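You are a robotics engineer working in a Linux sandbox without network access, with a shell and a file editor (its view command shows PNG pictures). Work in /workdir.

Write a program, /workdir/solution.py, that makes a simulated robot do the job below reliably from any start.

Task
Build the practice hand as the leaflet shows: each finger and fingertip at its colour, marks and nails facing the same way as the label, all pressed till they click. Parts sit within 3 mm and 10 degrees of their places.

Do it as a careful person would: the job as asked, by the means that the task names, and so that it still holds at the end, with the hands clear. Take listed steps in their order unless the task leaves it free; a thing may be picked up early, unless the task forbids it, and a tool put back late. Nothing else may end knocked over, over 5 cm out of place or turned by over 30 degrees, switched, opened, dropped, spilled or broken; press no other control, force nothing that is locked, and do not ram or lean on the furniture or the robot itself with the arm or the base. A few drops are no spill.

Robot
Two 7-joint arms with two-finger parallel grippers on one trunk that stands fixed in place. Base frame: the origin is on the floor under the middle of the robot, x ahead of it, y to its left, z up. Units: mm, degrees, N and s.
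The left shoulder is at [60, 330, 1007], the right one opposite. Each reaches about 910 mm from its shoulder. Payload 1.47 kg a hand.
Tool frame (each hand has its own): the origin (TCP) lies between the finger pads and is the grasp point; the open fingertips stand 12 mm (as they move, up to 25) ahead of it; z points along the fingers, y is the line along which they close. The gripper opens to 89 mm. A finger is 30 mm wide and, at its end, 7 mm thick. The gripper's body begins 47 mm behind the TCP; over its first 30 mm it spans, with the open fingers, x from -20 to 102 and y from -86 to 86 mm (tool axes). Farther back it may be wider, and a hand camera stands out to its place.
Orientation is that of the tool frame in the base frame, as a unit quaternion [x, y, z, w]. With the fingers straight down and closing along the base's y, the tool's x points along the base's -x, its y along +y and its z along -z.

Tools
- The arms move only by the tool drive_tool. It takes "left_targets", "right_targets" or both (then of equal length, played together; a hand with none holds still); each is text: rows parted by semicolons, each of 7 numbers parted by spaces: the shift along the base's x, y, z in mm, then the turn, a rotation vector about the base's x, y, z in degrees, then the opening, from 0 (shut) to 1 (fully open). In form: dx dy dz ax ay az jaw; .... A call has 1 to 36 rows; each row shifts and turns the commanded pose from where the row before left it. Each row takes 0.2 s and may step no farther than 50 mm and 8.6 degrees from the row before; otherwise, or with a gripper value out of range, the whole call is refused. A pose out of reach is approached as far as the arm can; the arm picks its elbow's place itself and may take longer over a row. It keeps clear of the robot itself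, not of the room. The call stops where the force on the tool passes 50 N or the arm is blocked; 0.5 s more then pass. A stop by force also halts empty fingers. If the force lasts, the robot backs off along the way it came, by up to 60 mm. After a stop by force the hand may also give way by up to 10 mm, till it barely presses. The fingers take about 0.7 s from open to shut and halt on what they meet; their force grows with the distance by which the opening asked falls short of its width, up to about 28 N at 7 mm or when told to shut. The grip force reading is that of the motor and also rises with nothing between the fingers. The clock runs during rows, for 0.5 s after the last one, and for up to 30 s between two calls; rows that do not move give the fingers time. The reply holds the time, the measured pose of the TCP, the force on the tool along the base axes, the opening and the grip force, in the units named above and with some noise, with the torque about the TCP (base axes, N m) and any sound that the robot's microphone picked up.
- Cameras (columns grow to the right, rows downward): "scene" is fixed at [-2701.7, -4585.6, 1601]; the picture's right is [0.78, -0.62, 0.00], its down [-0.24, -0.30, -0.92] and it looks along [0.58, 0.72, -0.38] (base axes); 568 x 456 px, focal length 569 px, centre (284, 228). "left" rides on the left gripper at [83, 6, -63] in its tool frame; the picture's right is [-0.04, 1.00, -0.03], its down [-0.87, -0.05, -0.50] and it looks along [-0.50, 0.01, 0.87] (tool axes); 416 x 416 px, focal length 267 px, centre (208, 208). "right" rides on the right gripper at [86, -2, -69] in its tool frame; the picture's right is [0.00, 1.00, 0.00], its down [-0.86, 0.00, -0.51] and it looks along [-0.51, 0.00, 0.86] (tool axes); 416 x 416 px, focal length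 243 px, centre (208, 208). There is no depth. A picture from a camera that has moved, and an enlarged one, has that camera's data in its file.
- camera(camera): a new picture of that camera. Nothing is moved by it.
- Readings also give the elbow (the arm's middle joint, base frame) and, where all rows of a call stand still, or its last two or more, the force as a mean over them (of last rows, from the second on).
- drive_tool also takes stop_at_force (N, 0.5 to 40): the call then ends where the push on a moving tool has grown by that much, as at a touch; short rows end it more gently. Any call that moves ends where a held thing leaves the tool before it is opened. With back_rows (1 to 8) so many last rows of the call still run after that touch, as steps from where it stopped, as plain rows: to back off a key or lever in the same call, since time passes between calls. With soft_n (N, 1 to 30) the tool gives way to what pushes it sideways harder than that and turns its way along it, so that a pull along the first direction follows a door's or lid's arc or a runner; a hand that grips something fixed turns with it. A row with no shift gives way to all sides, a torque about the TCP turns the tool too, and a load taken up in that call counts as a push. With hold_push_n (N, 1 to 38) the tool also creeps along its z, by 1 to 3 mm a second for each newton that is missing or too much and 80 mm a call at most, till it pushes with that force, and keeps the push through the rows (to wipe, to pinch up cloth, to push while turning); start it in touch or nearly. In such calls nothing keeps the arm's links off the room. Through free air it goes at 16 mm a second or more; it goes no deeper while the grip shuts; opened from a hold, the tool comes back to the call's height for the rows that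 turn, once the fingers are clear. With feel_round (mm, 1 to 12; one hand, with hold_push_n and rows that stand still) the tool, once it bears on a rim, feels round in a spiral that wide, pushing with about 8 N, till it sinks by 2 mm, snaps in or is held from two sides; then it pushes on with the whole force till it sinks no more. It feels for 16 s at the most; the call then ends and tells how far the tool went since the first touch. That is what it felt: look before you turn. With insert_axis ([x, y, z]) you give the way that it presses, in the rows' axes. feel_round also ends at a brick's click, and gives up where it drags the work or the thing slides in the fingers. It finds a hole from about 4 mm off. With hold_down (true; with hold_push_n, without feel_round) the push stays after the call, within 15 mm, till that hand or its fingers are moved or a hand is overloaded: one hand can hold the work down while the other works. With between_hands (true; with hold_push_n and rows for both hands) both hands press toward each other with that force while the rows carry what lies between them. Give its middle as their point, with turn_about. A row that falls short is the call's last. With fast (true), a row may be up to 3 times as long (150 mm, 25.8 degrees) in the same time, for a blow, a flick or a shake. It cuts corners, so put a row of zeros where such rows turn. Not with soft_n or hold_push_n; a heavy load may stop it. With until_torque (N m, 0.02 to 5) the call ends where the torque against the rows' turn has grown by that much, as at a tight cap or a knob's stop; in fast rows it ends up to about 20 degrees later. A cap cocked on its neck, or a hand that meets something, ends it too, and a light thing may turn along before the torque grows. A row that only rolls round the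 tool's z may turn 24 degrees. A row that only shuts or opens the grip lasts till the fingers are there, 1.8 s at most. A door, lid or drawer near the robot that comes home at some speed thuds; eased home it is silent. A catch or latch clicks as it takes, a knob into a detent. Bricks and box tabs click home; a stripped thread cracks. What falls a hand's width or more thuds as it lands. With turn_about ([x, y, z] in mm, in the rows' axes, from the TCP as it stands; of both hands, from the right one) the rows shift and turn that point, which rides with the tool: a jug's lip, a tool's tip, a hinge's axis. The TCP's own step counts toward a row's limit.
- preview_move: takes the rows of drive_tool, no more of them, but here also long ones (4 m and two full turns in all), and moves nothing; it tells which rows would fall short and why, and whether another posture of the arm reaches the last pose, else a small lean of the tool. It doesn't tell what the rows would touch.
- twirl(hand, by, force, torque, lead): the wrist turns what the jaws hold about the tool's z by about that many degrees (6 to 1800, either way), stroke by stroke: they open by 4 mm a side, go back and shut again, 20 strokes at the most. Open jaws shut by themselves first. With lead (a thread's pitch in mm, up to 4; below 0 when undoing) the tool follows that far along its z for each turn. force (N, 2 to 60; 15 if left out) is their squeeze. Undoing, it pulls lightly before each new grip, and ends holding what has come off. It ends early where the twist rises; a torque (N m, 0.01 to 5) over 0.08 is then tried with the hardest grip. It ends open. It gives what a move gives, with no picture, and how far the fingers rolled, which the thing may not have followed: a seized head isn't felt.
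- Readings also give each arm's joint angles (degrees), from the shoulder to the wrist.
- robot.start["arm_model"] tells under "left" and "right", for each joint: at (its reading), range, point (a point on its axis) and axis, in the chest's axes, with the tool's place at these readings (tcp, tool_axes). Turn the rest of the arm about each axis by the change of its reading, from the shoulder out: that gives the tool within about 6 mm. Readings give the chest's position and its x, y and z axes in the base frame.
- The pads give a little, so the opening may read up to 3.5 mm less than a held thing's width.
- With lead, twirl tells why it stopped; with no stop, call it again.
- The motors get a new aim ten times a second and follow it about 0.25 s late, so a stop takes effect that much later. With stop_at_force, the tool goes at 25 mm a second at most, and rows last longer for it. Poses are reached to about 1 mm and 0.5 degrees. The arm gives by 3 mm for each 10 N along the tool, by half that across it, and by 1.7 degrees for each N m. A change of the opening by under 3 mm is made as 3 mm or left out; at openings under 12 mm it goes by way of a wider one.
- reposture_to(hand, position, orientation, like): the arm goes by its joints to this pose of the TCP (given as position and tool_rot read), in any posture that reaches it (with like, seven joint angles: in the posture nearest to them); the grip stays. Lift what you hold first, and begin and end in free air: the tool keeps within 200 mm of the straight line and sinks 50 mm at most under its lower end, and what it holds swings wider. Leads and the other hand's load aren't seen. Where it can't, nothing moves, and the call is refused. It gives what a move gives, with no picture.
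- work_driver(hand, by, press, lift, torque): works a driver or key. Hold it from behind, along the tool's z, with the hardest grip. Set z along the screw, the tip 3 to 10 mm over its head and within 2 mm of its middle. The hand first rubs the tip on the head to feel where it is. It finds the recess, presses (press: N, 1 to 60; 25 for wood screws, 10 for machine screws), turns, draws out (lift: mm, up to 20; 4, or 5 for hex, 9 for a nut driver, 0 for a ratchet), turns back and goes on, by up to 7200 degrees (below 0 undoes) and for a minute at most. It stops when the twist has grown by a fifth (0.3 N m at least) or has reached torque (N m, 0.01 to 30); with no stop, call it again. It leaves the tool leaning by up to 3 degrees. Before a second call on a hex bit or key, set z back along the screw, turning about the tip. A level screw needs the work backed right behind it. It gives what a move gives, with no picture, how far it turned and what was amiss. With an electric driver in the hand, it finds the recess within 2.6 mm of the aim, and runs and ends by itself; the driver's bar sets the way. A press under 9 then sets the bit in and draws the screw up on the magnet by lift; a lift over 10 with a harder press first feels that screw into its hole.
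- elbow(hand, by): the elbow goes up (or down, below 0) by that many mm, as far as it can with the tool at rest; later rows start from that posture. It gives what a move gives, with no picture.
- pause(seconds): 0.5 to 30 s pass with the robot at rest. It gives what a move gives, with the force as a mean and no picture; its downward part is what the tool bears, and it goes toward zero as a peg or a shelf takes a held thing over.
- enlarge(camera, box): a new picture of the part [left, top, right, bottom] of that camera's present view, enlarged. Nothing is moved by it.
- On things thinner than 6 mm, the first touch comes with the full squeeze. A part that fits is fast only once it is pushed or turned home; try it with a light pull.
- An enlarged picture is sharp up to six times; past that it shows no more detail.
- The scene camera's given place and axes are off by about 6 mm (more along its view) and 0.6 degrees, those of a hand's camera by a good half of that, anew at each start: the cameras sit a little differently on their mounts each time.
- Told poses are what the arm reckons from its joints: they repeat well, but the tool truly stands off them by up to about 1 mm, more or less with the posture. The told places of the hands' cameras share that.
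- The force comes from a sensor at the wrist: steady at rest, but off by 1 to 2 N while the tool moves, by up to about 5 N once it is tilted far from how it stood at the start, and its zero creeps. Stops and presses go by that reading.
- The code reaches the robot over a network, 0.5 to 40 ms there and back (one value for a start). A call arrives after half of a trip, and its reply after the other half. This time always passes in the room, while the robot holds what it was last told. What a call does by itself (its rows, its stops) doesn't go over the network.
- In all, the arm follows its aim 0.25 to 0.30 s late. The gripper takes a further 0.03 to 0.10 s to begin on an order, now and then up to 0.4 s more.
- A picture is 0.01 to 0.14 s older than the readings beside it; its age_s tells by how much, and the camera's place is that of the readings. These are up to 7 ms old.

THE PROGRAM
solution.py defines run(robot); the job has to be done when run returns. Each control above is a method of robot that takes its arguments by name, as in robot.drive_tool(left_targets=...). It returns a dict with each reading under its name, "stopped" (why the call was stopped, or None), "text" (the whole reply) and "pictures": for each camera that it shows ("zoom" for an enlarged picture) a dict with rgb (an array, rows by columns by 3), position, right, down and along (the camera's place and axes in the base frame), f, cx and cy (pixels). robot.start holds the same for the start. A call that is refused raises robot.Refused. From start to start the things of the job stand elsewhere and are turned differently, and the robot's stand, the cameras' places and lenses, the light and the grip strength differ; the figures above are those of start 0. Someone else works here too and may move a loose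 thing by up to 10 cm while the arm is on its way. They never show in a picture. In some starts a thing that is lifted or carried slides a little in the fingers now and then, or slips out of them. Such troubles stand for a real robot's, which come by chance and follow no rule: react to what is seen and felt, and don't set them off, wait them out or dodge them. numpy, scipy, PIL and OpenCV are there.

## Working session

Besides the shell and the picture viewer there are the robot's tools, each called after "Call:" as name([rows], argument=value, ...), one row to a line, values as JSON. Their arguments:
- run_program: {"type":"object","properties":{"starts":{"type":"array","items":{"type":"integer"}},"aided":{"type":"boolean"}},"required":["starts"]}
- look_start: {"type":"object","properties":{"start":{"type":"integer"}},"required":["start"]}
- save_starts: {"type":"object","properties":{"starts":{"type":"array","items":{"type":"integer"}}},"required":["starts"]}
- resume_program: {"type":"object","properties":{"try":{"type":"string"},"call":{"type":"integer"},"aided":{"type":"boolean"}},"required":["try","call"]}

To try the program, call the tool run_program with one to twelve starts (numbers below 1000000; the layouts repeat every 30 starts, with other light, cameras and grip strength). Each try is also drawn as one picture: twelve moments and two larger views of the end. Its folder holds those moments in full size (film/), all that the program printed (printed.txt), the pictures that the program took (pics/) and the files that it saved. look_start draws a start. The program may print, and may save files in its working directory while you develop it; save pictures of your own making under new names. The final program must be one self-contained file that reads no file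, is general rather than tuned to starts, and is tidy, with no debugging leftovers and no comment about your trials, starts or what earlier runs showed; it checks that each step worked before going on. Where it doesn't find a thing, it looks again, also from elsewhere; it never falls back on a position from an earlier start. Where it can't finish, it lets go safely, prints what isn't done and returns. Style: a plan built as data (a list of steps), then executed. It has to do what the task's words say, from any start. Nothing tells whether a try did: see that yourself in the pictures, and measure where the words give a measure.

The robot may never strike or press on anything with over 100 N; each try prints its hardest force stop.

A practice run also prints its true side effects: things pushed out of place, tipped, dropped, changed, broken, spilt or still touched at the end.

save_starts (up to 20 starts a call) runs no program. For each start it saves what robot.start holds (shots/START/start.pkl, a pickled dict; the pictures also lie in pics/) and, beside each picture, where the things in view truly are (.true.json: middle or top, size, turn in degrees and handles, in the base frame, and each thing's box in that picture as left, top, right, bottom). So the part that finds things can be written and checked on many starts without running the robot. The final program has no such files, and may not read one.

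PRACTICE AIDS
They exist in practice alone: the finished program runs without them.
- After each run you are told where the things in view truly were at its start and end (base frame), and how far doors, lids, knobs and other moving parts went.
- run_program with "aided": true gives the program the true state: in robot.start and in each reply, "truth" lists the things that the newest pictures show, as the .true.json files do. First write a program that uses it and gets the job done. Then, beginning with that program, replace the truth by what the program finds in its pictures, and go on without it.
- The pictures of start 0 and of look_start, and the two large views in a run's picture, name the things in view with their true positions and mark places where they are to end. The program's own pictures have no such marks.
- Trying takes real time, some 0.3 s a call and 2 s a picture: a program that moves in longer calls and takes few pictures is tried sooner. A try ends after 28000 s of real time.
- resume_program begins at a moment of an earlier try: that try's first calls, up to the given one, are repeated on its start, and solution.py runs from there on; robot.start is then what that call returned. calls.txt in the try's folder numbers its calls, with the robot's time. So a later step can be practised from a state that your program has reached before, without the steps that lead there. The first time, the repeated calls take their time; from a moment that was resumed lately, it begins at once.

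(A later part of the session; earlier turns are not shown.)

```bash
cd /workdir; cat /tmp/t_u.py; cat src/a_geom.py
```

```text
exec(open('/workdir/dev/lib.py').read())
cases=pickle.load(open('/workdir/dev/unw.pkl','rb'))
RANGE=np.array(pickle.load(open('/workdir/shots/10/start.pkl','rb'))['arm_model']['right']['range'])
def held_to(side,joints,heights):
    for _ in range(4):
        z=tool_poses(side,(joints[:,None]+np.eye(8,7)).reshape(-1,7))[:,2,3].reshape(-1,8)
        slope=z[:,:7]-z[:,7:]
        joints=joints+slope*((heights-z[:,7])/np.sum(slope**2,1))[:,None]
    return joints
def held3(side,joints,P):
    for _ in range(4):
        p=tool_poses(side,(joints[:,None]+np.eye(8,7)).reshape(-1,7))[:,:3,3].reshape(-1,8,3)
        joints=joints+((P-p[:,7])[:,None]@np.linalg.pinv(p[:,:7]-p[:,7:]))[:,0]
    return joints
out=[]
for f,side,joints,top in cases[::2]:
    st=pickle.load(open(f,'rb'))['state']; S=scene_of(st); room=Room(S.relief()); load=place(invert(st['hold'][1]),S.held.shape.corners[::7,0]); op=[st['hold'][2]]*2
    T=tool_poses(side,joints[None])[0]; share=np.linspace(0,1,25)[1:,None]; res=[]
    for mode in range(3):
        best=None
        for up in (0,30,60,100,160,260):
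            E=within_reach(side,shifted(drawn_in(side,T),up*UP)); end=posture(side,E).joints[0]
            for bow in ((0,-15,15,-30,30) if mode==0 else (0,)):
                way=joints+share*(end-joints)+np.sin(np.pi*share)*bow*np.eye(7)[1]
                P=T[:3,3]+share*(E-T)[:3,3]; P[:,2]=T[2,3]+np.minimum(4*share[:,0],1)*(E-T)[2,3]
                if mode==1: way=held_to(side,way,P[:,2])
                if mode==2: way=held3(side,way,P)
                tools=tool_poses(side,way); sp=room.spare(side,tools,op,load)
                r=(tools[:,2,3].max()-S.table,norm(np.diff(tools[:,:3,3],axis=0)).sum(),abs(np.diff(way,axis=0)).max(1).sum(),np.minimum(way*MIRROR[side]-RANGE[:,0],RANGE[:,1]-way*MIRROR[side]).min(),np.degrees(np.arccos(-tools[:,2,2].max())))
                if sp[2:].min()>10 and (best is None or r<best): best=r
        res+=list(best or [999]*5)
    out.append([top-S.table]+res); print(np.array(out[-1]).astype(int),int(room.spare(side,T[None],op,load)[0]))
print(np.percentile(out,[25,50,75,90],axis=0).astype(int))
"""Builds the practice hand: palm on the stand, then the fingers, then the fingertips.

The hand cameras find each thing by fitting its shape to the pictures, and map the height of all else on the table.
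Each part is then taken home by the cheapest chain of grips, and pressed till it is heard to click.
The steps of the job are listed in PLAN, at the end.

Lengths are in mm, angles in degrees, forces in N. Poses are 4 x 4 matrices.
Every part has its own frame: z runs up along it, and its mark or nail faces -y.
"""
from contextlib import suppress
from copy import copy
from dataclasses import dataclass, replace
from functools import cache
from itertools import combinations, islice, pairwise, product

import cv2
import numpy as np
from scipy import ndimage
from scipy.optimize import least_squares
from scipy.spatial.transform import Rotation

cv2.setNumThreads(1)
RANDOM = np.random.default_rng(0)


# ---------------------------------------------------------------- geometry

EX, EY, UP = np.eye(3)
TOOL_DOWN = np.diag([1.0, -1.0, -1.0])


def norm(v):
    return np.linalg.norm(v, axis=-1)


def unit(v):
    v = np.asarray(v, float)
    return v / (norm(v)[..., None] + 1e-12)


def heading(degrees):
    a = np.radians(degrees)
    return np.stack([np.cos(a), np.sin(a), np.zeros_like(a)], -1)


def bearing(v):
    return np.degrees(np.arctan2(v[..., 1], v[..., 0]))


def turn(vector):
    """The rotation matrix of a rotation vector given in degrees."""
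    return Rotation.from_rotvec(np.asarray(vector, float), degrees=True).as_matrix()


def rotvec(R):
    return Rotation.from_matrix(R).as_rotvec(degrees=True)


def axes(z, x):
    """The frame whose z is given and whose x lies as near to the given one as it can."""
    z = unit(z)
    x = unit(x - z * np.sum(z * x, -1, keepdims=True))
    z = np.broadcast_to(z, x.shape)
    return np.stack([x, np.cross(z, x), z], -1)


def pose(p=(0, 0, 0), R=np.eye(3)):
    p, R = np.asarray(p, float), np.asarray(R, float)
    T = np.zeros(np.broadcast_shapes(p.shape[:-1], R.shape[:-2]) + (4, 4))
    T[..., :3, :3], T[..., :3, 3], T[..., 3, 3] = R, p, 1
    return T


def spun(degrees, p=(0, 0, 0)):
    """Poses that are turned about z alone."""
    return pose(p, turn(np.asarray(degrees, float)[..., None] * UP))


def invert(T):
    R = np.swapaxes(T[..., :3, :3], -1, -2)
    return pose(-(R @ T[..., :3, 3:])[..., 0], R)


def place(T, points):
    """Points (n, 3) of a frame, carried by its pose or poses."""
    return np.asarray(points, float) @ np.swapaxes(T[..., :3, :3], -1, -2) + T[..., None, :3, 3]


def point(T, p):
    return place(T, [p])[..., 0, :]


def shifted(T, by):
    return pose(T[..., :3, 3] + by, T[..., :3, :3])


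def apart(A, B):
    """Distance and angle between two poses."""
    return norm(A[:3, 3] - B[:3, 3]), norm(rotvec(A[:3, :3].T @ B[:3, :3]))


def halfway(A, B):
    return pose((A + B)[:3, 3] / 2, A[:3, :3] @ turn(rotvec(A[:3, :3].T @ B[:3, :3]) / 2))


def lattice(*ranges):
    return np.stack(np.meshgrid(*ranges, indexing='ij'), -1).reshape(-1, len(ranges)).astype(float)


# ---------------------------------------------------------------- the arms

SIDES = ('left', 'right')
OTHER = {'left': 'right', 'right': 'left'}
SHOULDER = {'left': np.array([60.0, 330, 1007]), 'right': np.array([60.0, -330, 1007])}
MIRROR = {'left': np.array([-1, 1, -1, 1, -1, 1, -1]), 'right': np.ones(7)}
UPPER_ARM, UPPER_BEND = np.hypot(52.5, 293), np.arctan2(52.5, 293)
FOREARM, FORE_BEND = np.hypot(77.5, 342.5), np.arctan2(77.5, 342.5)
STRAIGHT_ELBOW = np.degrees(UPPER_BEND + FORE_BEND)
TOOL_LENGTH, WRIST_OFFSET = 247, 76
JOINT_AXES, JOINT_ZEROS = (UP, EY, UP, EY, -UP, EY, -UP), (0, 0, 0, 180, 0, 0, 0)
LINKS = (0, 0, 0), (0, 0, 0), (52.5, 0, 293), (77.5, 0, 0), (0, 0, -342.5), (WRIST_OFFSET, 0, 0), (0, 0, -TOOL_LENGTH)
# Near the wrist, the forearm bulges away from the trunk.
FOREARM_CORE = np.vstack([lattice([0], [0], range(-240, 1, 60)), [(48, 0, 0), (48, 0, -60), (28, 0, -120)]])
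FULL_OPENING = 89


def tool_poses(side, joints):
    T = pose(SHOULDER[side])
    for axis, link, angles in zip(JOINT_AXES, LINKS, (joints * MIRROR[side] - JOINT_ZEROS).T):
        T = T @ pose(R=turn(angles[:, None] * axis)) @ pose(link)
    return T @ pose(R=TOOL_DOWN)


def wrist_tipping(joints):
    """Whether the wrist is nearly straight or bent back, so that it may flip as the tool turns."""
    return (joints[..., 5] < 20) | (abs(joints[..., 4]) > 100)


@dataclass
class Posture:
    """Elbow-up postures for a stack of tool poses. The forearm is given as points along its core."""
    joints: np.ndarray
    spare: np.ndarray
    twist: np.ndarray
    forearm: np.ndarray

    def ease(self, grace=0):
        """How far each posture is from a stretched arm, a folded one or the last joint's end; below 0 is out."""
        return grace + np.min([self.spare - 2 + 6 * grace, 2 * (160 - abs(self.twist)), 3 * (160 - self.joints[:, 3])], 0)


def posture(side, T):
    """How that arm stands to reach each of these tool poses with its elbow up."""
    T = T.reshape(-1, 4, 4)
    x, z = T[:, :3, 0], T[:, :3, 2]
    flange = T[:, :3, 3] - TOOL_LENGTH * z - SHOULDER[side]
    fore = unit(flange * [1, 1, 0]) - 0.3 * UP
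    for _ in range(6):
        outward = unit(fore - z * np.sum(fore * z, 1)[:, None])
        wrist = flange - WRIST_OFFSET * outward
        span = np.clip(norm(wrist), 120, UPPER_ARM + FOREARM - 0.01)
        lean = np.arctan2(norm(wrist[:, :2]), wrist[:, 2])
        upper = lean - UPPER_BEND - np.arccos((UPPER_ARM**2 + span**2 - FOREARM**2) / (2 * UPPER_ARM * span))
        lower = lean + FORE_BEND + np.arccos((FOREARM**2 + span**2 - UPPER_ARM**2) / (2 * FOREARM * span))
        radial = unit(wrist * [1, 1, 0])
        fore = radial * np.sin(lower)[:, None] + UP * np.cos(lower)[:, None]

    def angle(a, b, about):
        return np.arctan2(np.sum(np.cross(a, b) * about, 1), np.sum(a * b, 1))

    joints = np.stack([np.arctan2(wrist[:, 1], wrist[:, 0]), upper, 0 * upper, lower - upper,
                       angle(np.cross(UP, radial), np.cross(outward, z), fore),
                       np.arccos(np.clip(np.sum(fore * z, 1), -1, 1)), angle(outward, x, z)], 1)
    forearm = pose(wrist + SHOULDER[side], axes(fore, np.cross(outward, z) * np.sign(SHOULDER[side][1])))
    return Posture(np.degrees(joints) * MIRROR[side], UPPER_ARM + FOREARM - norm(wrist), twist(side, T),
                   place(forearm, FOREARM_CORE))


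def lean_and_yaw(T):
    """A tool's turn as a yaw about the vertical, followed by a lean from pointing straight down."""
    axis = np.cross(-UP, T[..., :3, 2])
    lean = unit(axis) * np.degrees(np.arctan2(norm(axis), -T[..., 2, 2]))[..., None]
    return lean, bearing((turn(-lean) @ T[..., :3, :3])[..., 0])


def twist(side, T):
    """The tool's yaw against the arm that reaches out to it."""
    return (lean_and_yaw(T)[1] - bearing(T[..., :3, 3] - SHOULDER[side]) + 180) % 360 - 180


def glide(side, A, B, step):
    """Tool poses along the straight line from A to B, rolling the way that the last joint allows."""
    ends = np.array([A, B])
    lean, yaw = lean_and_yaw(ends)[0], twist(side, ends) + bearing(ends[:, :3, 3] - SHOULDER[side])
    ends = np.column_stack([ends[:, :3, 3], lean, yaw])
    change = ends[1] - ends[0]
    count = np.ceil(max(1, norm(change[:3]) / step, (norm(change[3:6]) + abs(change[6])) / 8.2))
    way = ends[0] + np.arange(1, count + 1)[:, None] / count * change
    return within_reach(side, pose(way[:, :3], turn(way[:, 3:6]) @ turn(way[:, 6:] * UP) @ TOOL_DOWN))


def reach_to(points):
    """How far out from the nearer shoulder these points lie."""
    return np.min([norm((points - shoulder)[..., :2]) for shoulder in SHOULDER.values()], 0)


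def within_reach(side, T):
    """These tool poses, where the arm falls short of them leaned back toward the shoulder, and drawn in a little."""
    for _ in range(20):
        lack = np.maximum(2 - posture(side, T).spare, 0).reshape(*T.shape[:-2], 1)
        if lack.max() < 0.05:
            break
        inward = lack * unit(SHOULDER[side] - point(T, -TOOL_LENGTH * UP))
        lean = np.degrees(0.9 * np.cross(inward, T[..., :3, 2]) / TOOL_LENGTH)
        T = pose(T[..., :3, 3] + inward * [0.1, 0.1, 0], turn(lean) @ T[..., :3, :3])
    return T


def drawn_in(side, T):
    """An easy pose near this one: higher, nearer the shoulder, and with the tool straight down."""
    out = (T[:3, 3] - SHOULDER[side]) * [1, 1, 0]
    yaw = bearing(out) + np.clip(twist(side, T), -140, 140)
    return pose(T[:3, 3] + unit(out) * (np.clip(norm(out), 450, 620) - norm(out)) + 40 * UP, turn(yaw * UP) @ TOOL_DOWN)
```

```bash
cd /workdir; cat src/k_arms.py; cat src/i_room.py
```

```text
# ---------------------------------------------------------------- driving the arms

MOST_ROWS = 36
DOWNWARD = [0, 0, -1]


class Setback(Exception):
    """Something went otherwise than planned; a new look and a new try may mend it."""


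class Lost(Exception):
    """The job cannot go on."""


class Arms:
    """The robot's controls, in terms of poses."""

    def __init__(self, robot):
        self.robot, self.reading = robot, robot.start
        self.jaw = {side: self.opening(side) for side in SIDES}
        self.lens = {side: View(robot.start['pictures'][side]) for side in SIDES}
        self.mount = {side: invert(self.tool(side)) @ self.lens[side].told for side in SIDES}
        self.correction = dict.fromkeys(SIDES, np.eye(4))
        self.aim = {side: self.tool(side) for side in SIDES}
        self.clicks, self.knocks, self.pushing = 0, 0, False

    def tool(self, side):
        return pose(self.reading[f'{side}_position'], Rotation.from_quat(self.reading[f'{side}_tool_rot']).as_matrix())

    def opening(self, side):
        return self.reading[f'{side}_opening']

    def weight(self, side):
        return -self.reading[f'{side}_wrist_force'][2]

    def commanded(self, side):
        """The pose from which the next rows count. The tool comes to rest a little off it."""
        aim, tool = self.aim[side], self.tool(side)
        return halfway(aim, tool) if max(apart(aim, tool)) < 1.3 else tool

    def drive(self, side, poses=(), still=2, **options):
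        """Runs through the poses, a row each, and then stands still for some rows. Tells why it stopped, if it did."""
        poses = list(poses)
        poses += [poses[-1] if poses else self.commanded(side)] * still
        while poses:
            track = np.array([self.commanded(side)] + poses)
            turns = rotvec(track[1:, :3, :3] @ track[:-1, :3, :3].swapaxes(1, 2))
            rows = np.column_stack([np.diff(track[:, :3, 3], axis=0), turns])
            parts = np.maximum(norm(rows[:, :3]) / 49, norm(turns) / 8.5).astype(int) + 1
            if parts.max() > 3:
                return 'off its way'
            count = np.searchsorted(parts.cumsum(), MOST_ROWS, 'right')
            rows = np.repeat((rows / parts[:, None])[:count], parts[:count], 0)
            text = ';'.join(' '.join(f'{value:.3f}' for value in (*row, self.jaw[side] / FULL_OPENING)) for row in rows)
            self.reading = self.robot.drive_tool(**{f'{side}_targets': text}, **options)
            self.aim[side], self.pushing = track[count], 'hold_push_n' in options
            self.clicks += any('heard' in line and 'snap' in line for line in self.reading['text'].splitlines())
            self.knocks += any(word in str(self.reading['stopped']) for word in ('its limit', 'blocked'))
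            if self.reading['stopped'] or 'out of reach' in self.reading['text']:
                return self.reading['stopped'] or 'out of reach'
            del poses[:count]

    def bear_down(self, side, force, soft):
        """Pushes down with that force, giving way to any sideways push that is more than soft."""
        self.drive(side, still=13, hold_push_n=force, soft_n=soft, insert_axis=DOWNWARD)

    def slide(self, side, goal, step, **options):
        return self.drive(side, glide(side, self.tool(side), goal, step), **options)

    def shift(self, side, by, step, **options):
        return self.slide(side, shifted(self.tool(side), by), step, **options)

    def set_jaw(self, side, opening):
        # A push lasts beyond its call, and would throw the hand down as the pads let go.
        if self.pushing:
            self.bear_down(side, 3, soft=2)
        self.jaw[side] = min(opening, FULL_OPENING)
        self.drive(side, still=3)
        return self.opening(side)

    def joints(self, side):
        return np.array(self.reading[f'{side}_joint angles'])

    def wound_up(self, side):
        """Whether the arm is far from its usual posture, or where it may flip into another one."""
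        joints, usual = self.joints(side), posture(side, self.tool(side)).joints[0]
        return abs(usual - joints).max() > 45 or wrist_tipping(joints) or joints[3] < STRAIGHT_ELBOW

    def reposture(self, side, T, joints):
        """Takes the arm by its joints to that pose and posture. Tells whether it went."""
        with suppress(self.robot.Refused):
            self.reading = self.robot.reposture_to(hand=side, position=T[:3, 3].tolist(), like=joints.tolist(),
                                                   orientation=Rotation.from_matrix(T[:3, :3]).as_quat().tolist())
            return not self.reading['stopped']
        return False

    def aimed(self, side, target, distance, azimuth, tilt, yaw):
        """The tool's pose from which its camera has the target in the open part of its picture."""
        sight = heading(azimuth) * np.sin(np.radians(tilt)) - UP * np.cos(np.radians(tilt))
        R = axes(sight, heading(yaw)) @ axes(self.mount[side][:3, :3] @ (0, -0.21, 1), EX).T
        return pose(target - sight * distance - R @ self.mount[side][:3, 3], R)

    def picture(self, side, points=None):
        """A view from that hand's camera, enlarged to these points if any are given."""
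        lens = self.lens[side]
        lens.camera = self.tool(side) @ self.mount[side] @ self.correction[side]
        at = np.array([(0, 0), lens.size]) if points is None else np.clip(lens.project(points), 0, lens.size)
        half = int(np.clip(np.ptp(at, axis=0).max(), lens.size[0] / 6, lens.size[0]) / 2)
        middle = np.clip((at.min(0) + at.max(0)) / 2, half, lens.size - half).astype(int)
        reply = self.robot.enlarge(camera=side, box=np.append(middle - half, middle + half).tolist())
        picture = reply['pictures']['zoom']
        return View(picture, side, camera_pose(picture) @ invert(self.mount[side]), self.opening(side), self.correction[side])


# ---------------------------------------------------------------- room for the arm

# The gripper's body, its neck, the block at its back and the camera, as boxes in the tool's frame.
BODY = np.array([((-20, -50, -78), (30, 50, -47)), ((-38, -48, -170), (40, 48, -79)), ((-60, -18, -122), (-38, 18, -80)),
                 ((30, -24, -100), (102, 28, -52)), ((102, -24, -96), (110, 28, -64))])


def hull_points(boxes, step):
    """Points on the boxes' faces, but for the faces that look along y, which always stand upright."""
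    points = []
    for low, high in boxes:
        grid = lattice(*(np.linspace(a, b, int(np.ceil((b - a) / step)) + 1) for a, b in zip(low, high)))
        points.append(grid[((grid == low) | (grid == high))[:, ::2].any(1)])
    return np.concatenate(points).astype(np.float32)


@cache
def gripper_points(width, opening):
    """Points on the gripper as it moves between two openings, in groups by the gap that they keep sideways."""
    shut, wide = finger_boxes(width), finger_boxes(opening)
    shut[:, 0, 1], shut[:, 1, 1] = np.minimum(shut, wide)[:, 0, 1], np.maximum(shut, wide)[:, 1, 1]
    return [(hull_points(BODY, 14), 7), (hull_points(shut[4:], 8), 4), (hull_points(shut[:4], 4), 1)]


class Room:
    """The free space above a map of heights."""

    def __init__(self, relief):
        self.relief, self.grown = relief, {}

    def within(self, gap):
        """The map of the greatest height within that gap of each place."""
        if gap not in self.grown:
            self.grown[gap] = cv2.dilate(self.relief, disc(gap) if gap < 10 else np.ones((2 * gap, 2 * gap), np.uint8))
        return self.grown[gap]

    def above(self, points, gap):
        """How far each set of points lies above all that is within that gap of it."""
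        return (points[..., 2] - self.within(gap)[cells(points)]).min(-1)

    def clearance(self, poses, points, gap):
        """The same for these points as they are carried by each of the poses."""
        rows = np.float32(shifted(poses.reshape(-1, 4, 4), np.append(-ZONE[0], 0))[:, :3].swapaxes(0, 1))
        points, least = np.float32(np.vstack([points.T, np.ones(len(points))])), []
        for batch in np.array_split(rows, poses.size // 1600 + 1, 1):
            x, y, z = batch @ points
            least.append((z - cv2.remap(self.within(gap), y, x, cv2.INTER_NEAREST, borderMode=cv2.BORDER_REPLICATE)).min(1))
        return np.concatenate(least).reshape(poses.shape[:-2])

    def headroom(self, tools, width, opening, more=0):
        """How far the gripper could sink from each of these poses."""
        return np.min([self.clearance(tools, points, gap + more) - gap // 4
                       for points, gap in gripper_points(round(width), round(opening))], 0)

    def arm_headroom(self, side, tools, more=0):
        points = np.concatenate([place(tools, lattice([0], [0], (-200, -247, -280))), posture(side, tools).forearm], 1)
        return np.minimum(self.above(points, 26 + more) - 55, self.above(points, 48 + more) - 38)

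    def widest(self, T, width, most=16):
        """The opening with which to go round something of that width at this pose."""
        least = min(self.headroom(T, width, width + 5), 1) - 0.3
        return next(min(width + more, FULL_OPENING) for more in (most, 8 + most / 2, 16, 12, 9, 7, 5)
                    if more == 5 or self.headroom(T, width, min(width + 2 * more - 5, 110)) >= least)

    def spare(self, side, tools, openings, load):
        """How far a travelling arm and its load could sink from each of these poses."""
        return np.min([self.headroom(tools, *openings, 11), self.clearance(tools, load, 14),
                       self.arm_headroom(side, tools, 11) + 5], 0)

    def way(self, side, stops, openings, load):
        """Tool poses through these stops, raised so that the gripper and its load pass over everything."""
        path = np.concatenate([stops[:1]] + [glide(side, A, B, 24) for A, B in pairwise(stops)])
        for _ in range(2):
            z = path[:, 2, 3] + np.maximum(14 - self.spare(side, path, openings, load), 0)
            for _ in range(len(z)**2):
                z[1:-1] = np.maximum(z[1:-1], (z[:-2] + z[2:]) / 2)
            path[:, 2, 3] = z
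            path = within_reach(side, path)
        return path
```

```bash
cd /workdir; cat src/j_plan.py
```

```text
# ---------------------------------------------------------------- how to hold a part, and where to change the hold

EYE, SIGHT = (85, 0, -66), np.linspace(0.12, 0.8, 12)[:, None]
FREEING_TILT = 68


@dataclass
class Grip:
    """The tool's pose in a part's frame, the part's width between the pads, and what speaks against this hold."""
    pose: np.ndarray
    width: float
    cost: float = 0


def side_grips(width, span, spins, leans, depths, lows):
    """Holds across a part's axis, which the pads must cover somewhere within the span.

    The tool is spun about that axis and leans from it. Its pads reach so low, and some depth past the axis."""
    spin, lean, depth, low = lattice(spins, leans, depths, lows).T
    R, reach = turn(lean[:, None] * EY) @ TOOL_DOWN, finger_reach(width)
    pad_end = np.column_stack([15 * abs(R[:, 0, 0]) - depth, 0 * depth, low - 15 * R[:, 2, 0]])
    poses = spun(spin) @ pose(pad_end - reach * R[:, :, 2], R)
    x, _, z = np.moveaxis(place(invert(poses), lattice([0], [0], np.arange(*span))), -1, 0)
    covered = ramp(np.min([15 - abs(x), reach - z, z - reach + 38], 0), -1, 3).sum(1)
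    return [Grip(T @ flip, width, 6 / length) for flip in spun([0, 180]) for T, length in zip(poses, covered) if length > 2.5]


def grips_for(part, wedged):
    """Holds for the part when it stands, the usual ones for it as it lies now, and further ones for tight places."""
    up, further = bearing(part.pose[2, :3]), []
    if part.kind == 'palm':
        standing = side_grips(29, (84, 112), (0, 180), (0, 8, 16, 25, 35), [20], [88])
        # The palm is carried best with the camera high up and well away from it.
        holds = product((45, 52, 60, 68, 75, 82, 90, 105, 120, 135), [(0, 3), (0, 11), *product((0, -8, 8, -15, 15), [7])])
        lying = [replace(grip, cost=grip.cost + 30 * np.clip(0.86 - grip.pose[2, 0], 0, 0.2) + abs(spin) / 2)
                 for lean, (spin, depth) in holds
                 for grip in side_grips(56, (0, 26), [90 * np.sign(up) + spin], [lean], [depth], [below_flare(lean, depth)])]
    else:
        length = 17 if part.kind == 'tip' else part.shape.high[2] - 9
        lows = (1.5, 6) if part.kind == 'tip' else (length - 24, length - (18 if wedged else 11))
        standing = side_grips(17, (0, length), range(0, 360, 15), (0, 10, 20, 32, 44, 56), (15, 7, 23), lows)
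        lows = (1.5, length - 8) + ((-1, -3) if part.kind == 'tip' else (length / 2 - 7, length - 18))
        lying = side_grips(17, (0, length), [up], (30, 37, 45, 52, 60), (6.5, 4), lows)
        further = side_grips(17, (0, length), up + np.arange(-18, 19, 9), (30, 37, 45, 52, 60, *range(70, 151, 10)),
                             (6.5, 4), np.arange(-22.5, length - 4, 4))
        whole = (part.shape.high - part.shape.low)[2]
        for lean, depth, aside, sign in product((0, 20, -20, 35, -35), (6, 3), (0, 9, -9), (1, -1)):
            end_to_end = pose((finger_reach(whole) - depth, aside, part.shape.middle[2]), axes(-EX, sign * EY))
            further.append(Grip(spun(up + lean) @ end_to_end, whole, 4 - depth / 5 + abs(aside) / 10))

    def clears_body(grip):
        points = place(invert(grip.pose), part.hull)[:, None]
        return not np.all((points > BODY[:, 0] - 3) & (points < BODY[:, 1] + 3), -1).any()

    return [list(filter(clears_body, group)) for group in ((standing, [], []) if part.upright or wedged else (standing, lying, further))]


def below_flare(lean, depth):
    """How low the pads must reach on the palm's wrist for their upper edge to stay below its flare."""
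    lean = np.radians(lean)
    return 27 - 30 * np.sin(lean) - max(0, (4.5 + depth) / np.tan(lean))


def levering_ways(scene, part):
    """For a finger that is wedged crosswise in the rack: its poses as it is tipped out over its shoulder, either way along the slot."""
    rack = scene.things['rack'].pose
    local = invert(rack) @ part.pose
    if part.kind != 'finger' or norm(local[:3, 3] - RACK_HOLES).min() > 13 or abs(local[1, 0]) < 0.7 or local[2, 2] < 0.42:
        return []
    tilt = np.degrees(np.arctan2(local[0, 2], local[2, 2]))
    tilts = [np.linspace(tilt, end, 7)[:, None] for end in (-FREEING_TILT, FREEING_TILT) if abs(end - tilt) < FREEING_TILT + 12]
    # The pads run ahead of the finger, so that they push it over as well as turn it.
    ways = [pose(20 * np.tanh(a / 40) * EX + 11 * abs(np.sin(np.radians(a))) * UP, turn((a - tilt) * EY) @ local[:3, :3])
            for a in tilts]
    ways = [shifted(way, (local - way[0])[:3, 3] * (1, 1, 0) + RACK_HOLES[0] * UP) for way in ways]
    return [rack @ shifted(way, np.maximum(local - way, 0)[:, :3, 3] * UP) for way in ways]


def free_spots(scene, room, radius, count=7):
    """Places near the stand that are level within that radius and have the most room around them."""
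    grid = zone_grid(1, 0)
    grid[..., 2] = room.relief
    level = (cv2.morphologyEx(room.relief, cv2.MORPH_GRADIENT, disc(1)) < 1) & (scene.inland > 0)
    low = room.relief < scene.table + BOARD_THICKNESS + 1
    level, low = (cv2.distanceTransform(area.astype(np.uint8), cv2.DIST_L2, 3)[::5, ::5] for area in (level & low, low))
    grid, inland = grid[::5, ::5], scene.inland[::5, ::5]
    merit = (np.minimum(low, 70) - norm(grid - scene.things['stand'].middle) / 12 - abs(reach_to(grid) - 560) / 5
             - np.maximum(110 - inland, 0) / 2 - 1000 * ((level < radius) | (inland < 32 + radius)))
    spots = []
    while len(spots) < count and merit.max() > -500:
        spots.append(grid[np.unravel_index(merit.argmax(), merit.shape)])
        merit[norm(grid - spots[-1]) < 70] = -1000
    return spots


class Route:
    """The cheapest ways for a part from where it is to its home, with stops at which the hold is changed.

    A part that is not yet due only goes out of the way. Tool poses cost more for each time that they have been tried."""

    def __init__(self, scene, part, tried=()):
        self.part, self.tried, self.room = part, tried, Room(scene.relief([part]))
        self.levering, self.rack = levering_ways(scene, part), scene.things['rack'].pose
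        ends = ('wedged' if self.levering else 'start', part.pose), ('home', part.home)
        self.kinds, self.stops = map(np.array, zip(*ends, *self.stopovers(scene)))
        self.drop = np.select([self.kinds == 'stand', self.kinds == 'spot', self.kinds == 'wedged'], [10, 3.5, -np.inf])
        standing, lying, further = grips_for(part, self.levering)
        many = 400 if part.kind == 'finger' else 100
        for_start = self.best(further, 0, 120) if lying else self.best(standing, 0, many)
        self.grips = lying + self.best(standing, 1, many) + for_start
        self.put, self.take = self.costs(self.grips)
        toll = 5 + norm(self.stops[:, :3, 3] - part.home[:3, 3]) / 500 + 12 * (self.kinds == 'palm')
        toll[:2] = 30, 0
        gaps = norm(point(self.stops, part.shape.middle) - scene.due.middle) - part.shape.radius - scene.due.shape.radius
        aside = np.isin(self.kinds, ('spot', 'rack')) & (gaps > 40)
        self.rest = np.where(self.kinds == 'home' if part is scene.due else aside, 0, 1000.0)
        for _ in range(4):
            self.onward = (self.put + self.rest[:, None, None]).min(0)
            self.rest = np.minimum(self.rest, toll + (self.take + self.onward).min((1, 2), initial=np.inf))

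    def stopovers(self, scene):
        """Free spots on the table, and the holes or the peg that keep the part upright, either way round."""
        part, rests = self.part, []
        if not part.upright:
            R = turn(-bearing(part.pose[:3, 2]) * UP) @ part.pose[:3, :3]
            rests.append(axes(EX, R[:, 0]) if part.round else R)
        if part.kind == 'tip':
            rests.append(np.eye(3))
        skin = part.shape.corners[::7, 0]
        for R, spot in product(rests, free_spots(scene, self.room, 42 if part.kind == 'palm' else 18)):
            T = spun(range(0, 360, 30), spot) @ pose(-R @ (0, 0, part.shape.middle[2]), R)
            T = shifted(T, -scene.gap(part, T)[:, None] * UP)
            yield from (('spot', stop) for stop in T[self.room.clearance(T, skin, 9) > -0.5])
        if part.kind == 'palm':
            yield from (('stand', stop) for stop in part.home @ spun((0, 180)))
        if part.kind == 'finger':
            for name, holes in ('rack', RACK_HOLES), ('palm', sorted(set(SOCKETS.values()) - {part.seat})):
                T = np.array([scene.things[name].pose @ spun(spin, hole) for hole, spin in product(holes, (0, 180))])
                yield from ((name, stop) for stop in T[self.room.above(T[:, None, :3, 3], 11) > -3])

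    def best(self, grips, stop, count):
        """So many grips that are cheap at this stop, with the tool turned in as many ways as may be."""
        cost = self.costs(grips, [stop])[1, 0].min(1)
        grips = [grips[k] for k in np.argsort(cost) if cost[k] < np.inf]
        rank = crowding(9.1 * np.reshape([grip.pose[:3, 1:3] for grip in grips], (-1, 6)) + 10.5)
        return [grips[k] for k in np.argsort(np.sort(cost)[:len(rank)] + rank / 2)[:count]]

    def costs(self, grips, stops=slice(None), grace=0):
        """What it costs to put the part down, and to take it up: at each stop, with each grip, by each hand."""
        holds = np.reshape([grip.pose for grip in grips], (-1, 4, 4))
        tools = self.stops[stops, None] @ holds
        widths, own = np.reshape([(grip.width, grip.cost) for grip in grips], (-1, 2)).T
        lean = np.degrees(np.arccos(-tools[..., 2, 2].clip(-1, 1)))
        cost = np.full((2, *lean.shape, 2), np.inf)
        for width in set(widths):
            stop, grip = np.nonzero((widths == width) & (lean < 64 + 2 * grace) & (abs(tools[..., 2, 1]) < 0.35))
            if not len(stop):
                continue
            T, drop, at_home = tools[stop, grip], self.drop[stops][stop], self.kinds[stops][stop] == 'home'
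            tight, roomy = (self.room.headroom(T, width, width + 5 - 2 * grace, more) - 0.5 for more in (0, 3))
            base = own[grip] + (lean[stop, grip] / 50)**2 + at_home * lean[stop, grip] / 5
            base += np.maximum(-tight, 0) / 5 + 1.5 * (roomy < np.minimum(tight, 0) - 1)
            sights = point(T, EYE)[:, None] * SIGHT + self.stops[stops][stop, None, :3, 3] * (1 - SIGHT)
            base += 1.5 * (self.room.above(sights, 4) < -12)
            for before in self.tried:
                base += 2.5 * np.exp(-(norm((T - before)[:, :2, 3]) / 30)**2 - 3 * np.square(T - before)[:, :3, :3].sum((1, 2)))
            base = np.where([tight < -drop - grace * (drop > 0), tight < 0], np.inf, base)
            for k, side in enumerate(SIDES):
                arm, above, higher = (posture(side, shifted(T, height * UP)) for height in (0, 22, 60))
                ease = np.minimum(arm.ease(grace), above.ease(grace))
                ease[self.room.arm_headroom(side, T) < -3 * grace] = -1
                strain = 2 * np.exp(-abs(ease) / 20) + np.maximum(-higher.spare, 0) / 3 + wrist_tipping(arm.joints)
                strain += 2 * (self.room.arm_headroom(side, T, 20) < 15)
                cost[:, stop, grip, k] = base + np.where(ease < 0, np.inf, strain)
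                wedged = grip[(self.kinds[stops][stop] == 'wedged') & (cost[1, stop, grip, k] < np.inf)]
                if len(wedged):
                    cost[1, 0, wedged, k] += 8 * own[wedged] + self.lever_costs(side, holds[wedged]).min(0)
        return cost

    def lever_costs(self, side, holds, grace=0):
        """What speaks against each way of levering with each of these holds.

        Pads that close along the slot bear the most, and the rack stays flat best when the finger tips toward its middle."""
        room, corners, costs = self.room, self.part.shape.corners, []
        for way in self.levering:
            tools, along = way[:, None] @ holds, unit(way[-1, :3, 2] * (1, 1, 0))
            arm, shape = posture(side, tools), tools.shape[:2]
            ease = np.minimum(arm.ease(grace), room.arm_headroom(side, tools.reshape(-1, 4, 4))).reshape(shape).min(0)
            clear = np.minimum(room.headroom(tools, 17, 20, 1).min(0), room.clearance(way, corners[corners[..., 2] > 15][::9], 3).min())
            outward = max((way[0] - self.rack)[:3, 3] @ along, 0)
            cost = 16 * (1 - abs(tools[0, :, :3, 1] @ along)) + np.maximum(-clear, 0) + outward / 3
            cost += 3 * (2 + tools[..., 2, 2].max(0) + np.exp(-abs(ease) / 20) + wrist_tipping(arm.joints).reshape(shape).any(0))
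            costs.append(np.where(np.minimum(clear + 3 + 2 * grace, ease) < 0, np.inf, cost))
        return np.array(costs)

    def exists(self):
        return (self.take[0] + self.onward).min(initial=np.inf) < 1000

    def first_grip(self, tools):
        """The hand and the grip to begin with. Of equals, that is best which a tool is nearest to."""
        totals = self.take[0] + self.onward
        for (g, grip), (k, side) in product(enumerate(self.grips), enumerate(SIDES)):
            distance, angle = apart(tools[side], self.stops[0] @ grip.pose)
            totals[g, k] += min(angle / 20, 1.5) if distance < 150 else 1.5
        g, k = np.unravel_index(totals.argmin(), totals.shape)
        return SIDES[k], self.grips[g]

    def next_stop(self, side, grip):
        """The kind and the pose of the stop to go to with this hold, which is never quite as it was planned; or no kind."""
        totals = self.costs([grip], grace=2)[0, :, 0, SIDES.index(side)] + self.rest
        return self.kinds[totals.argmin()] if totals.min() < np.inf else None, self.stops[totals.argmin()]


def opens_route(scene, changes):
    """Whether the part that is due could be taken home if these things had these poses, or none."""
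    poses = {thing: thing.pose for thing in scene.known()}
    for thing, T in changes.items():
        scene.put(thing, T)
    exists = Route(scene, scene.due).exists()
    for thing, T in poses.items():
        thing.pose = T
    return exists


def hindering_neighbour(scene):
    """A small part that is in the way of the one that is due, and can be taken elsewhere; or None."""
    gaps = {thing: norm(thing.middle - scene.due.middle) - thing.shape.radius - scene.due.shape.radius
            for thing in scene.known([scene.due]) if thing.round and not thing.fitted and thing.base.pose is not None}
    near = sorted((thing for thing in gaps if gaps[thing] < 25), key=gaps.get)
    for count, thing in enumerate(near, 1):
        if opens_route(scene, dict.fromkeys(near[:count])) and Route(scene, thing).exists():
            return thing


# ---------------------------------------------------------------- how to push a thing along the table

HIGHEST_PUSH, FARTHEST_PUSH = 16, 38


def free_shifts(scene, thing, longest):
    """The level shifts that take the thing neither into one that won't give way nor to the table's edge."""
    shifts = heading(np.arange(0.0, 360, 10))[:, None] * np.arange(4, longest + 1, 4)[:, None]
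    points = place(thing.pose, thing.shape.corners[::3, 0])
    room = Room(scene.relief([other for other in scene.known() if other.lying] + scene.members(thing)))
    moved = points + shifts[:, :, None]
    free = room.above(moved, 1) > min(room.above(points, 1), 0) - 3
    low = points[:, 2] < scene.table + 45
    free &= scene.inland[cells(moved[:, :, low])].min(-1) > min(scene.inland[cells(points[low])].min(), -10 if thing.flat else 40)
    return shifts[np.minimum.accumulate(free, 1)]


def spare_reach(scene, shifts=np.zeros((1, 3))):
    """How much reach is left over the two fingertips where the tool cannot lean back, for each of these shifts of the stand."""
    tops = [SOCKETS[colour] + (FINGER_LENGTH[colour] + 45) * UP + aside * EX for colour, aside in (('red', -14), ('purple', 8))]
    tools = pose(place(scene.things['palm'].home, tops) + shifts[:, None], TOOL_DOWN)
    return np.max([posture(side, tools).spare for side in SIDES], 0).reshape(-1, len(tops)).min(1)


def loosening_gains(scene, part, thing, shifts):
    """How much more room and reach each of these shifts of a thing would give for taking the part."""
    if thing.kind == 'stand':
        away, lack = thing.middle - part.middle, np.minimum(spare_reach(scene), 0) - np.minimum(spare_reach(scene, shifts), 0)
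        return (not thing.spans(part.middle)) * (norm(away + shifts) - norm(away)) / norm(away) / 2 - lack / 20
    heights, points = scene.relief([thing]) - scene.table, place(thing.pose, thing.hull)
    crowd = blur(np.float32(heights > BOARD_THICKNESS + 3), 14)
    if thing is part or thing.flat:
        crowd += 3 * blur(np.float32(heights > 90), 45) + np.maximum(reach_to(zone_grid(1, 0)) - 640, 0) / 100
    return np.mean(crowd[cells(points)] - crowd[cells(points + shifts[:, None])], 1)


def loosening_pushes(scene, part):
    """A mix of things to push and their shifts, with the more promising ones first."""
    neighbours = [thing for thing in scene.known([part]) if norm(thing.middle - part.middle)
                  < (250 if thing.kind == 'stand' else thing.lying * (thing.shape.radius + part.shape.radius))]
    pushes = {}
    for thing in neighbours + [scene.things['rack'] if part.upright and part.round else part]:
        shifts = free_shifts(scene, thing, 40)
        shifts = shifts[(norm(shifts) > 14) & (thing.flat * norm(thing.pushed_by + shifts) < FARTHEST_PUSH + 5)]
        gains = loosening_gains(scene, part, thing, shifts) + RANDOM.normal(0, 0.03, len(shifts))
        order = np.argsort(-gains)
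        pushes.update(zip(gains[order] - crowding(shifts[order] / 20 + 5) / 10, product([thing], shifts[order])))
    return [pushes[gain] for gain in sorted(pushes, reverse=True)]


@dataclass
class Stroke:
    """A push of a thing by the shut pads of a hand, which go from the start to the end and meet it that high up."""
    thing: Thing
    by: np.ndarray
    side: str
    start: np.ndarray
    end: np.ndarray
    rise: float


def push_stroke(scene, thing, by, crowded, cleared):
    """The lowest stroke that fits the room with and without the thing in it, or None. The bare stand is pushed by its peg."""
    points, way, strokes = place(thing.pose, thing.shape.corners[:, 0]), unit(by), {}
    centre, offsets = (thing.middle, [0]) if thing.flat else (points.mean(0), (0, -0.6, 0.6) if thing.round else (0, -2, 2))
    if scene.members(thing) == [scene.things['stand']]:
        points = points[points[:, 2] > scene.things['palm'].home[2, 3]]
        points = np.vstack([points, points - 18 * UP])
    along, across, height = (points - centre).dot(axes(UP, way)).T
    for side, yaw, lean, offset in product(SIDES, range(0, 360, 90), (0, 10, 20, 30, 40, -20, -30, -40), offsets):
        # The tool leans toward its shoulder, or away from the stand.
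        toward = SHOULDER[side] if lean >= 0 else scene.things['stand'].middle
        R = turn(lean * unit(np.cross(centre - toward, UP))) @ turn((bearing(way) + yaw) * UP) @ TOOL_DOWN
        half_length, half_width = (8, 15) if yaw % 180 else (15, 8)
        slope, beside = R[:, 2] @ way / R[2, 2], abs(across - offset * half_width)
        met = (along - (height - height.min()) * slope)[beside < beside.min() + half_width].min()
        touching = centre + axes(UP, way) @ (met - half_length, offset * half_width, height.min()) - finger_reach(0) * R[:, 2]
        path = pose(touching + way * np.linspace(-16, norm(by), 20)[:, None], R)
        if crowded.headroom(path[0], 0, 0, 3) < 2 - HIGHEST_PUSH:
            continue
        rise = 2 - min(cleared.headroom(path, 0, 0, 1).min(), crowded.headroom(path[0], 0, 0, 3),
                       crowded.clearance(path[0], hull_points(BODY, 14), 22), 0)
        path = shifted(path, rise * (UP + way * np.linspace(0, max(slope, 0), 20)[:, None]))
        # Pads whose leading edge passes over a flat thing's rim press it down, and then it sticks.
        rise += thing.flat * 2 * half_length * max(R[:, 2] @ way, 0)
        arm = posture(side, shifted(path, 40 * UP))
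        if rise < HIGHEST_PUSH and np.min([arm.ease(), crowded.arm_headroom(side, path)]) > 0:
            cost = rise + (abs(lean) + half_length) / 10 + 3 * (abs(offset) + wrist_tipping(arm.joints[0])) + abs(arm.twist[0]) / 200
            strokes[cost] = Stroke(thing, by, side, path[0], path[-1], rise)
    return strokes[min(strokes)] if strokes else None


def push_strokes(scene, pushes):
    """Strokes for those of these pushes that there is room for."""
    room = cache(lambda *but: Room(scene.relief(but)))
    return filter(None, (push_stroke(scene, thing, by, room(), room(*scene.members(thing))) for thing, by in pushes))
```

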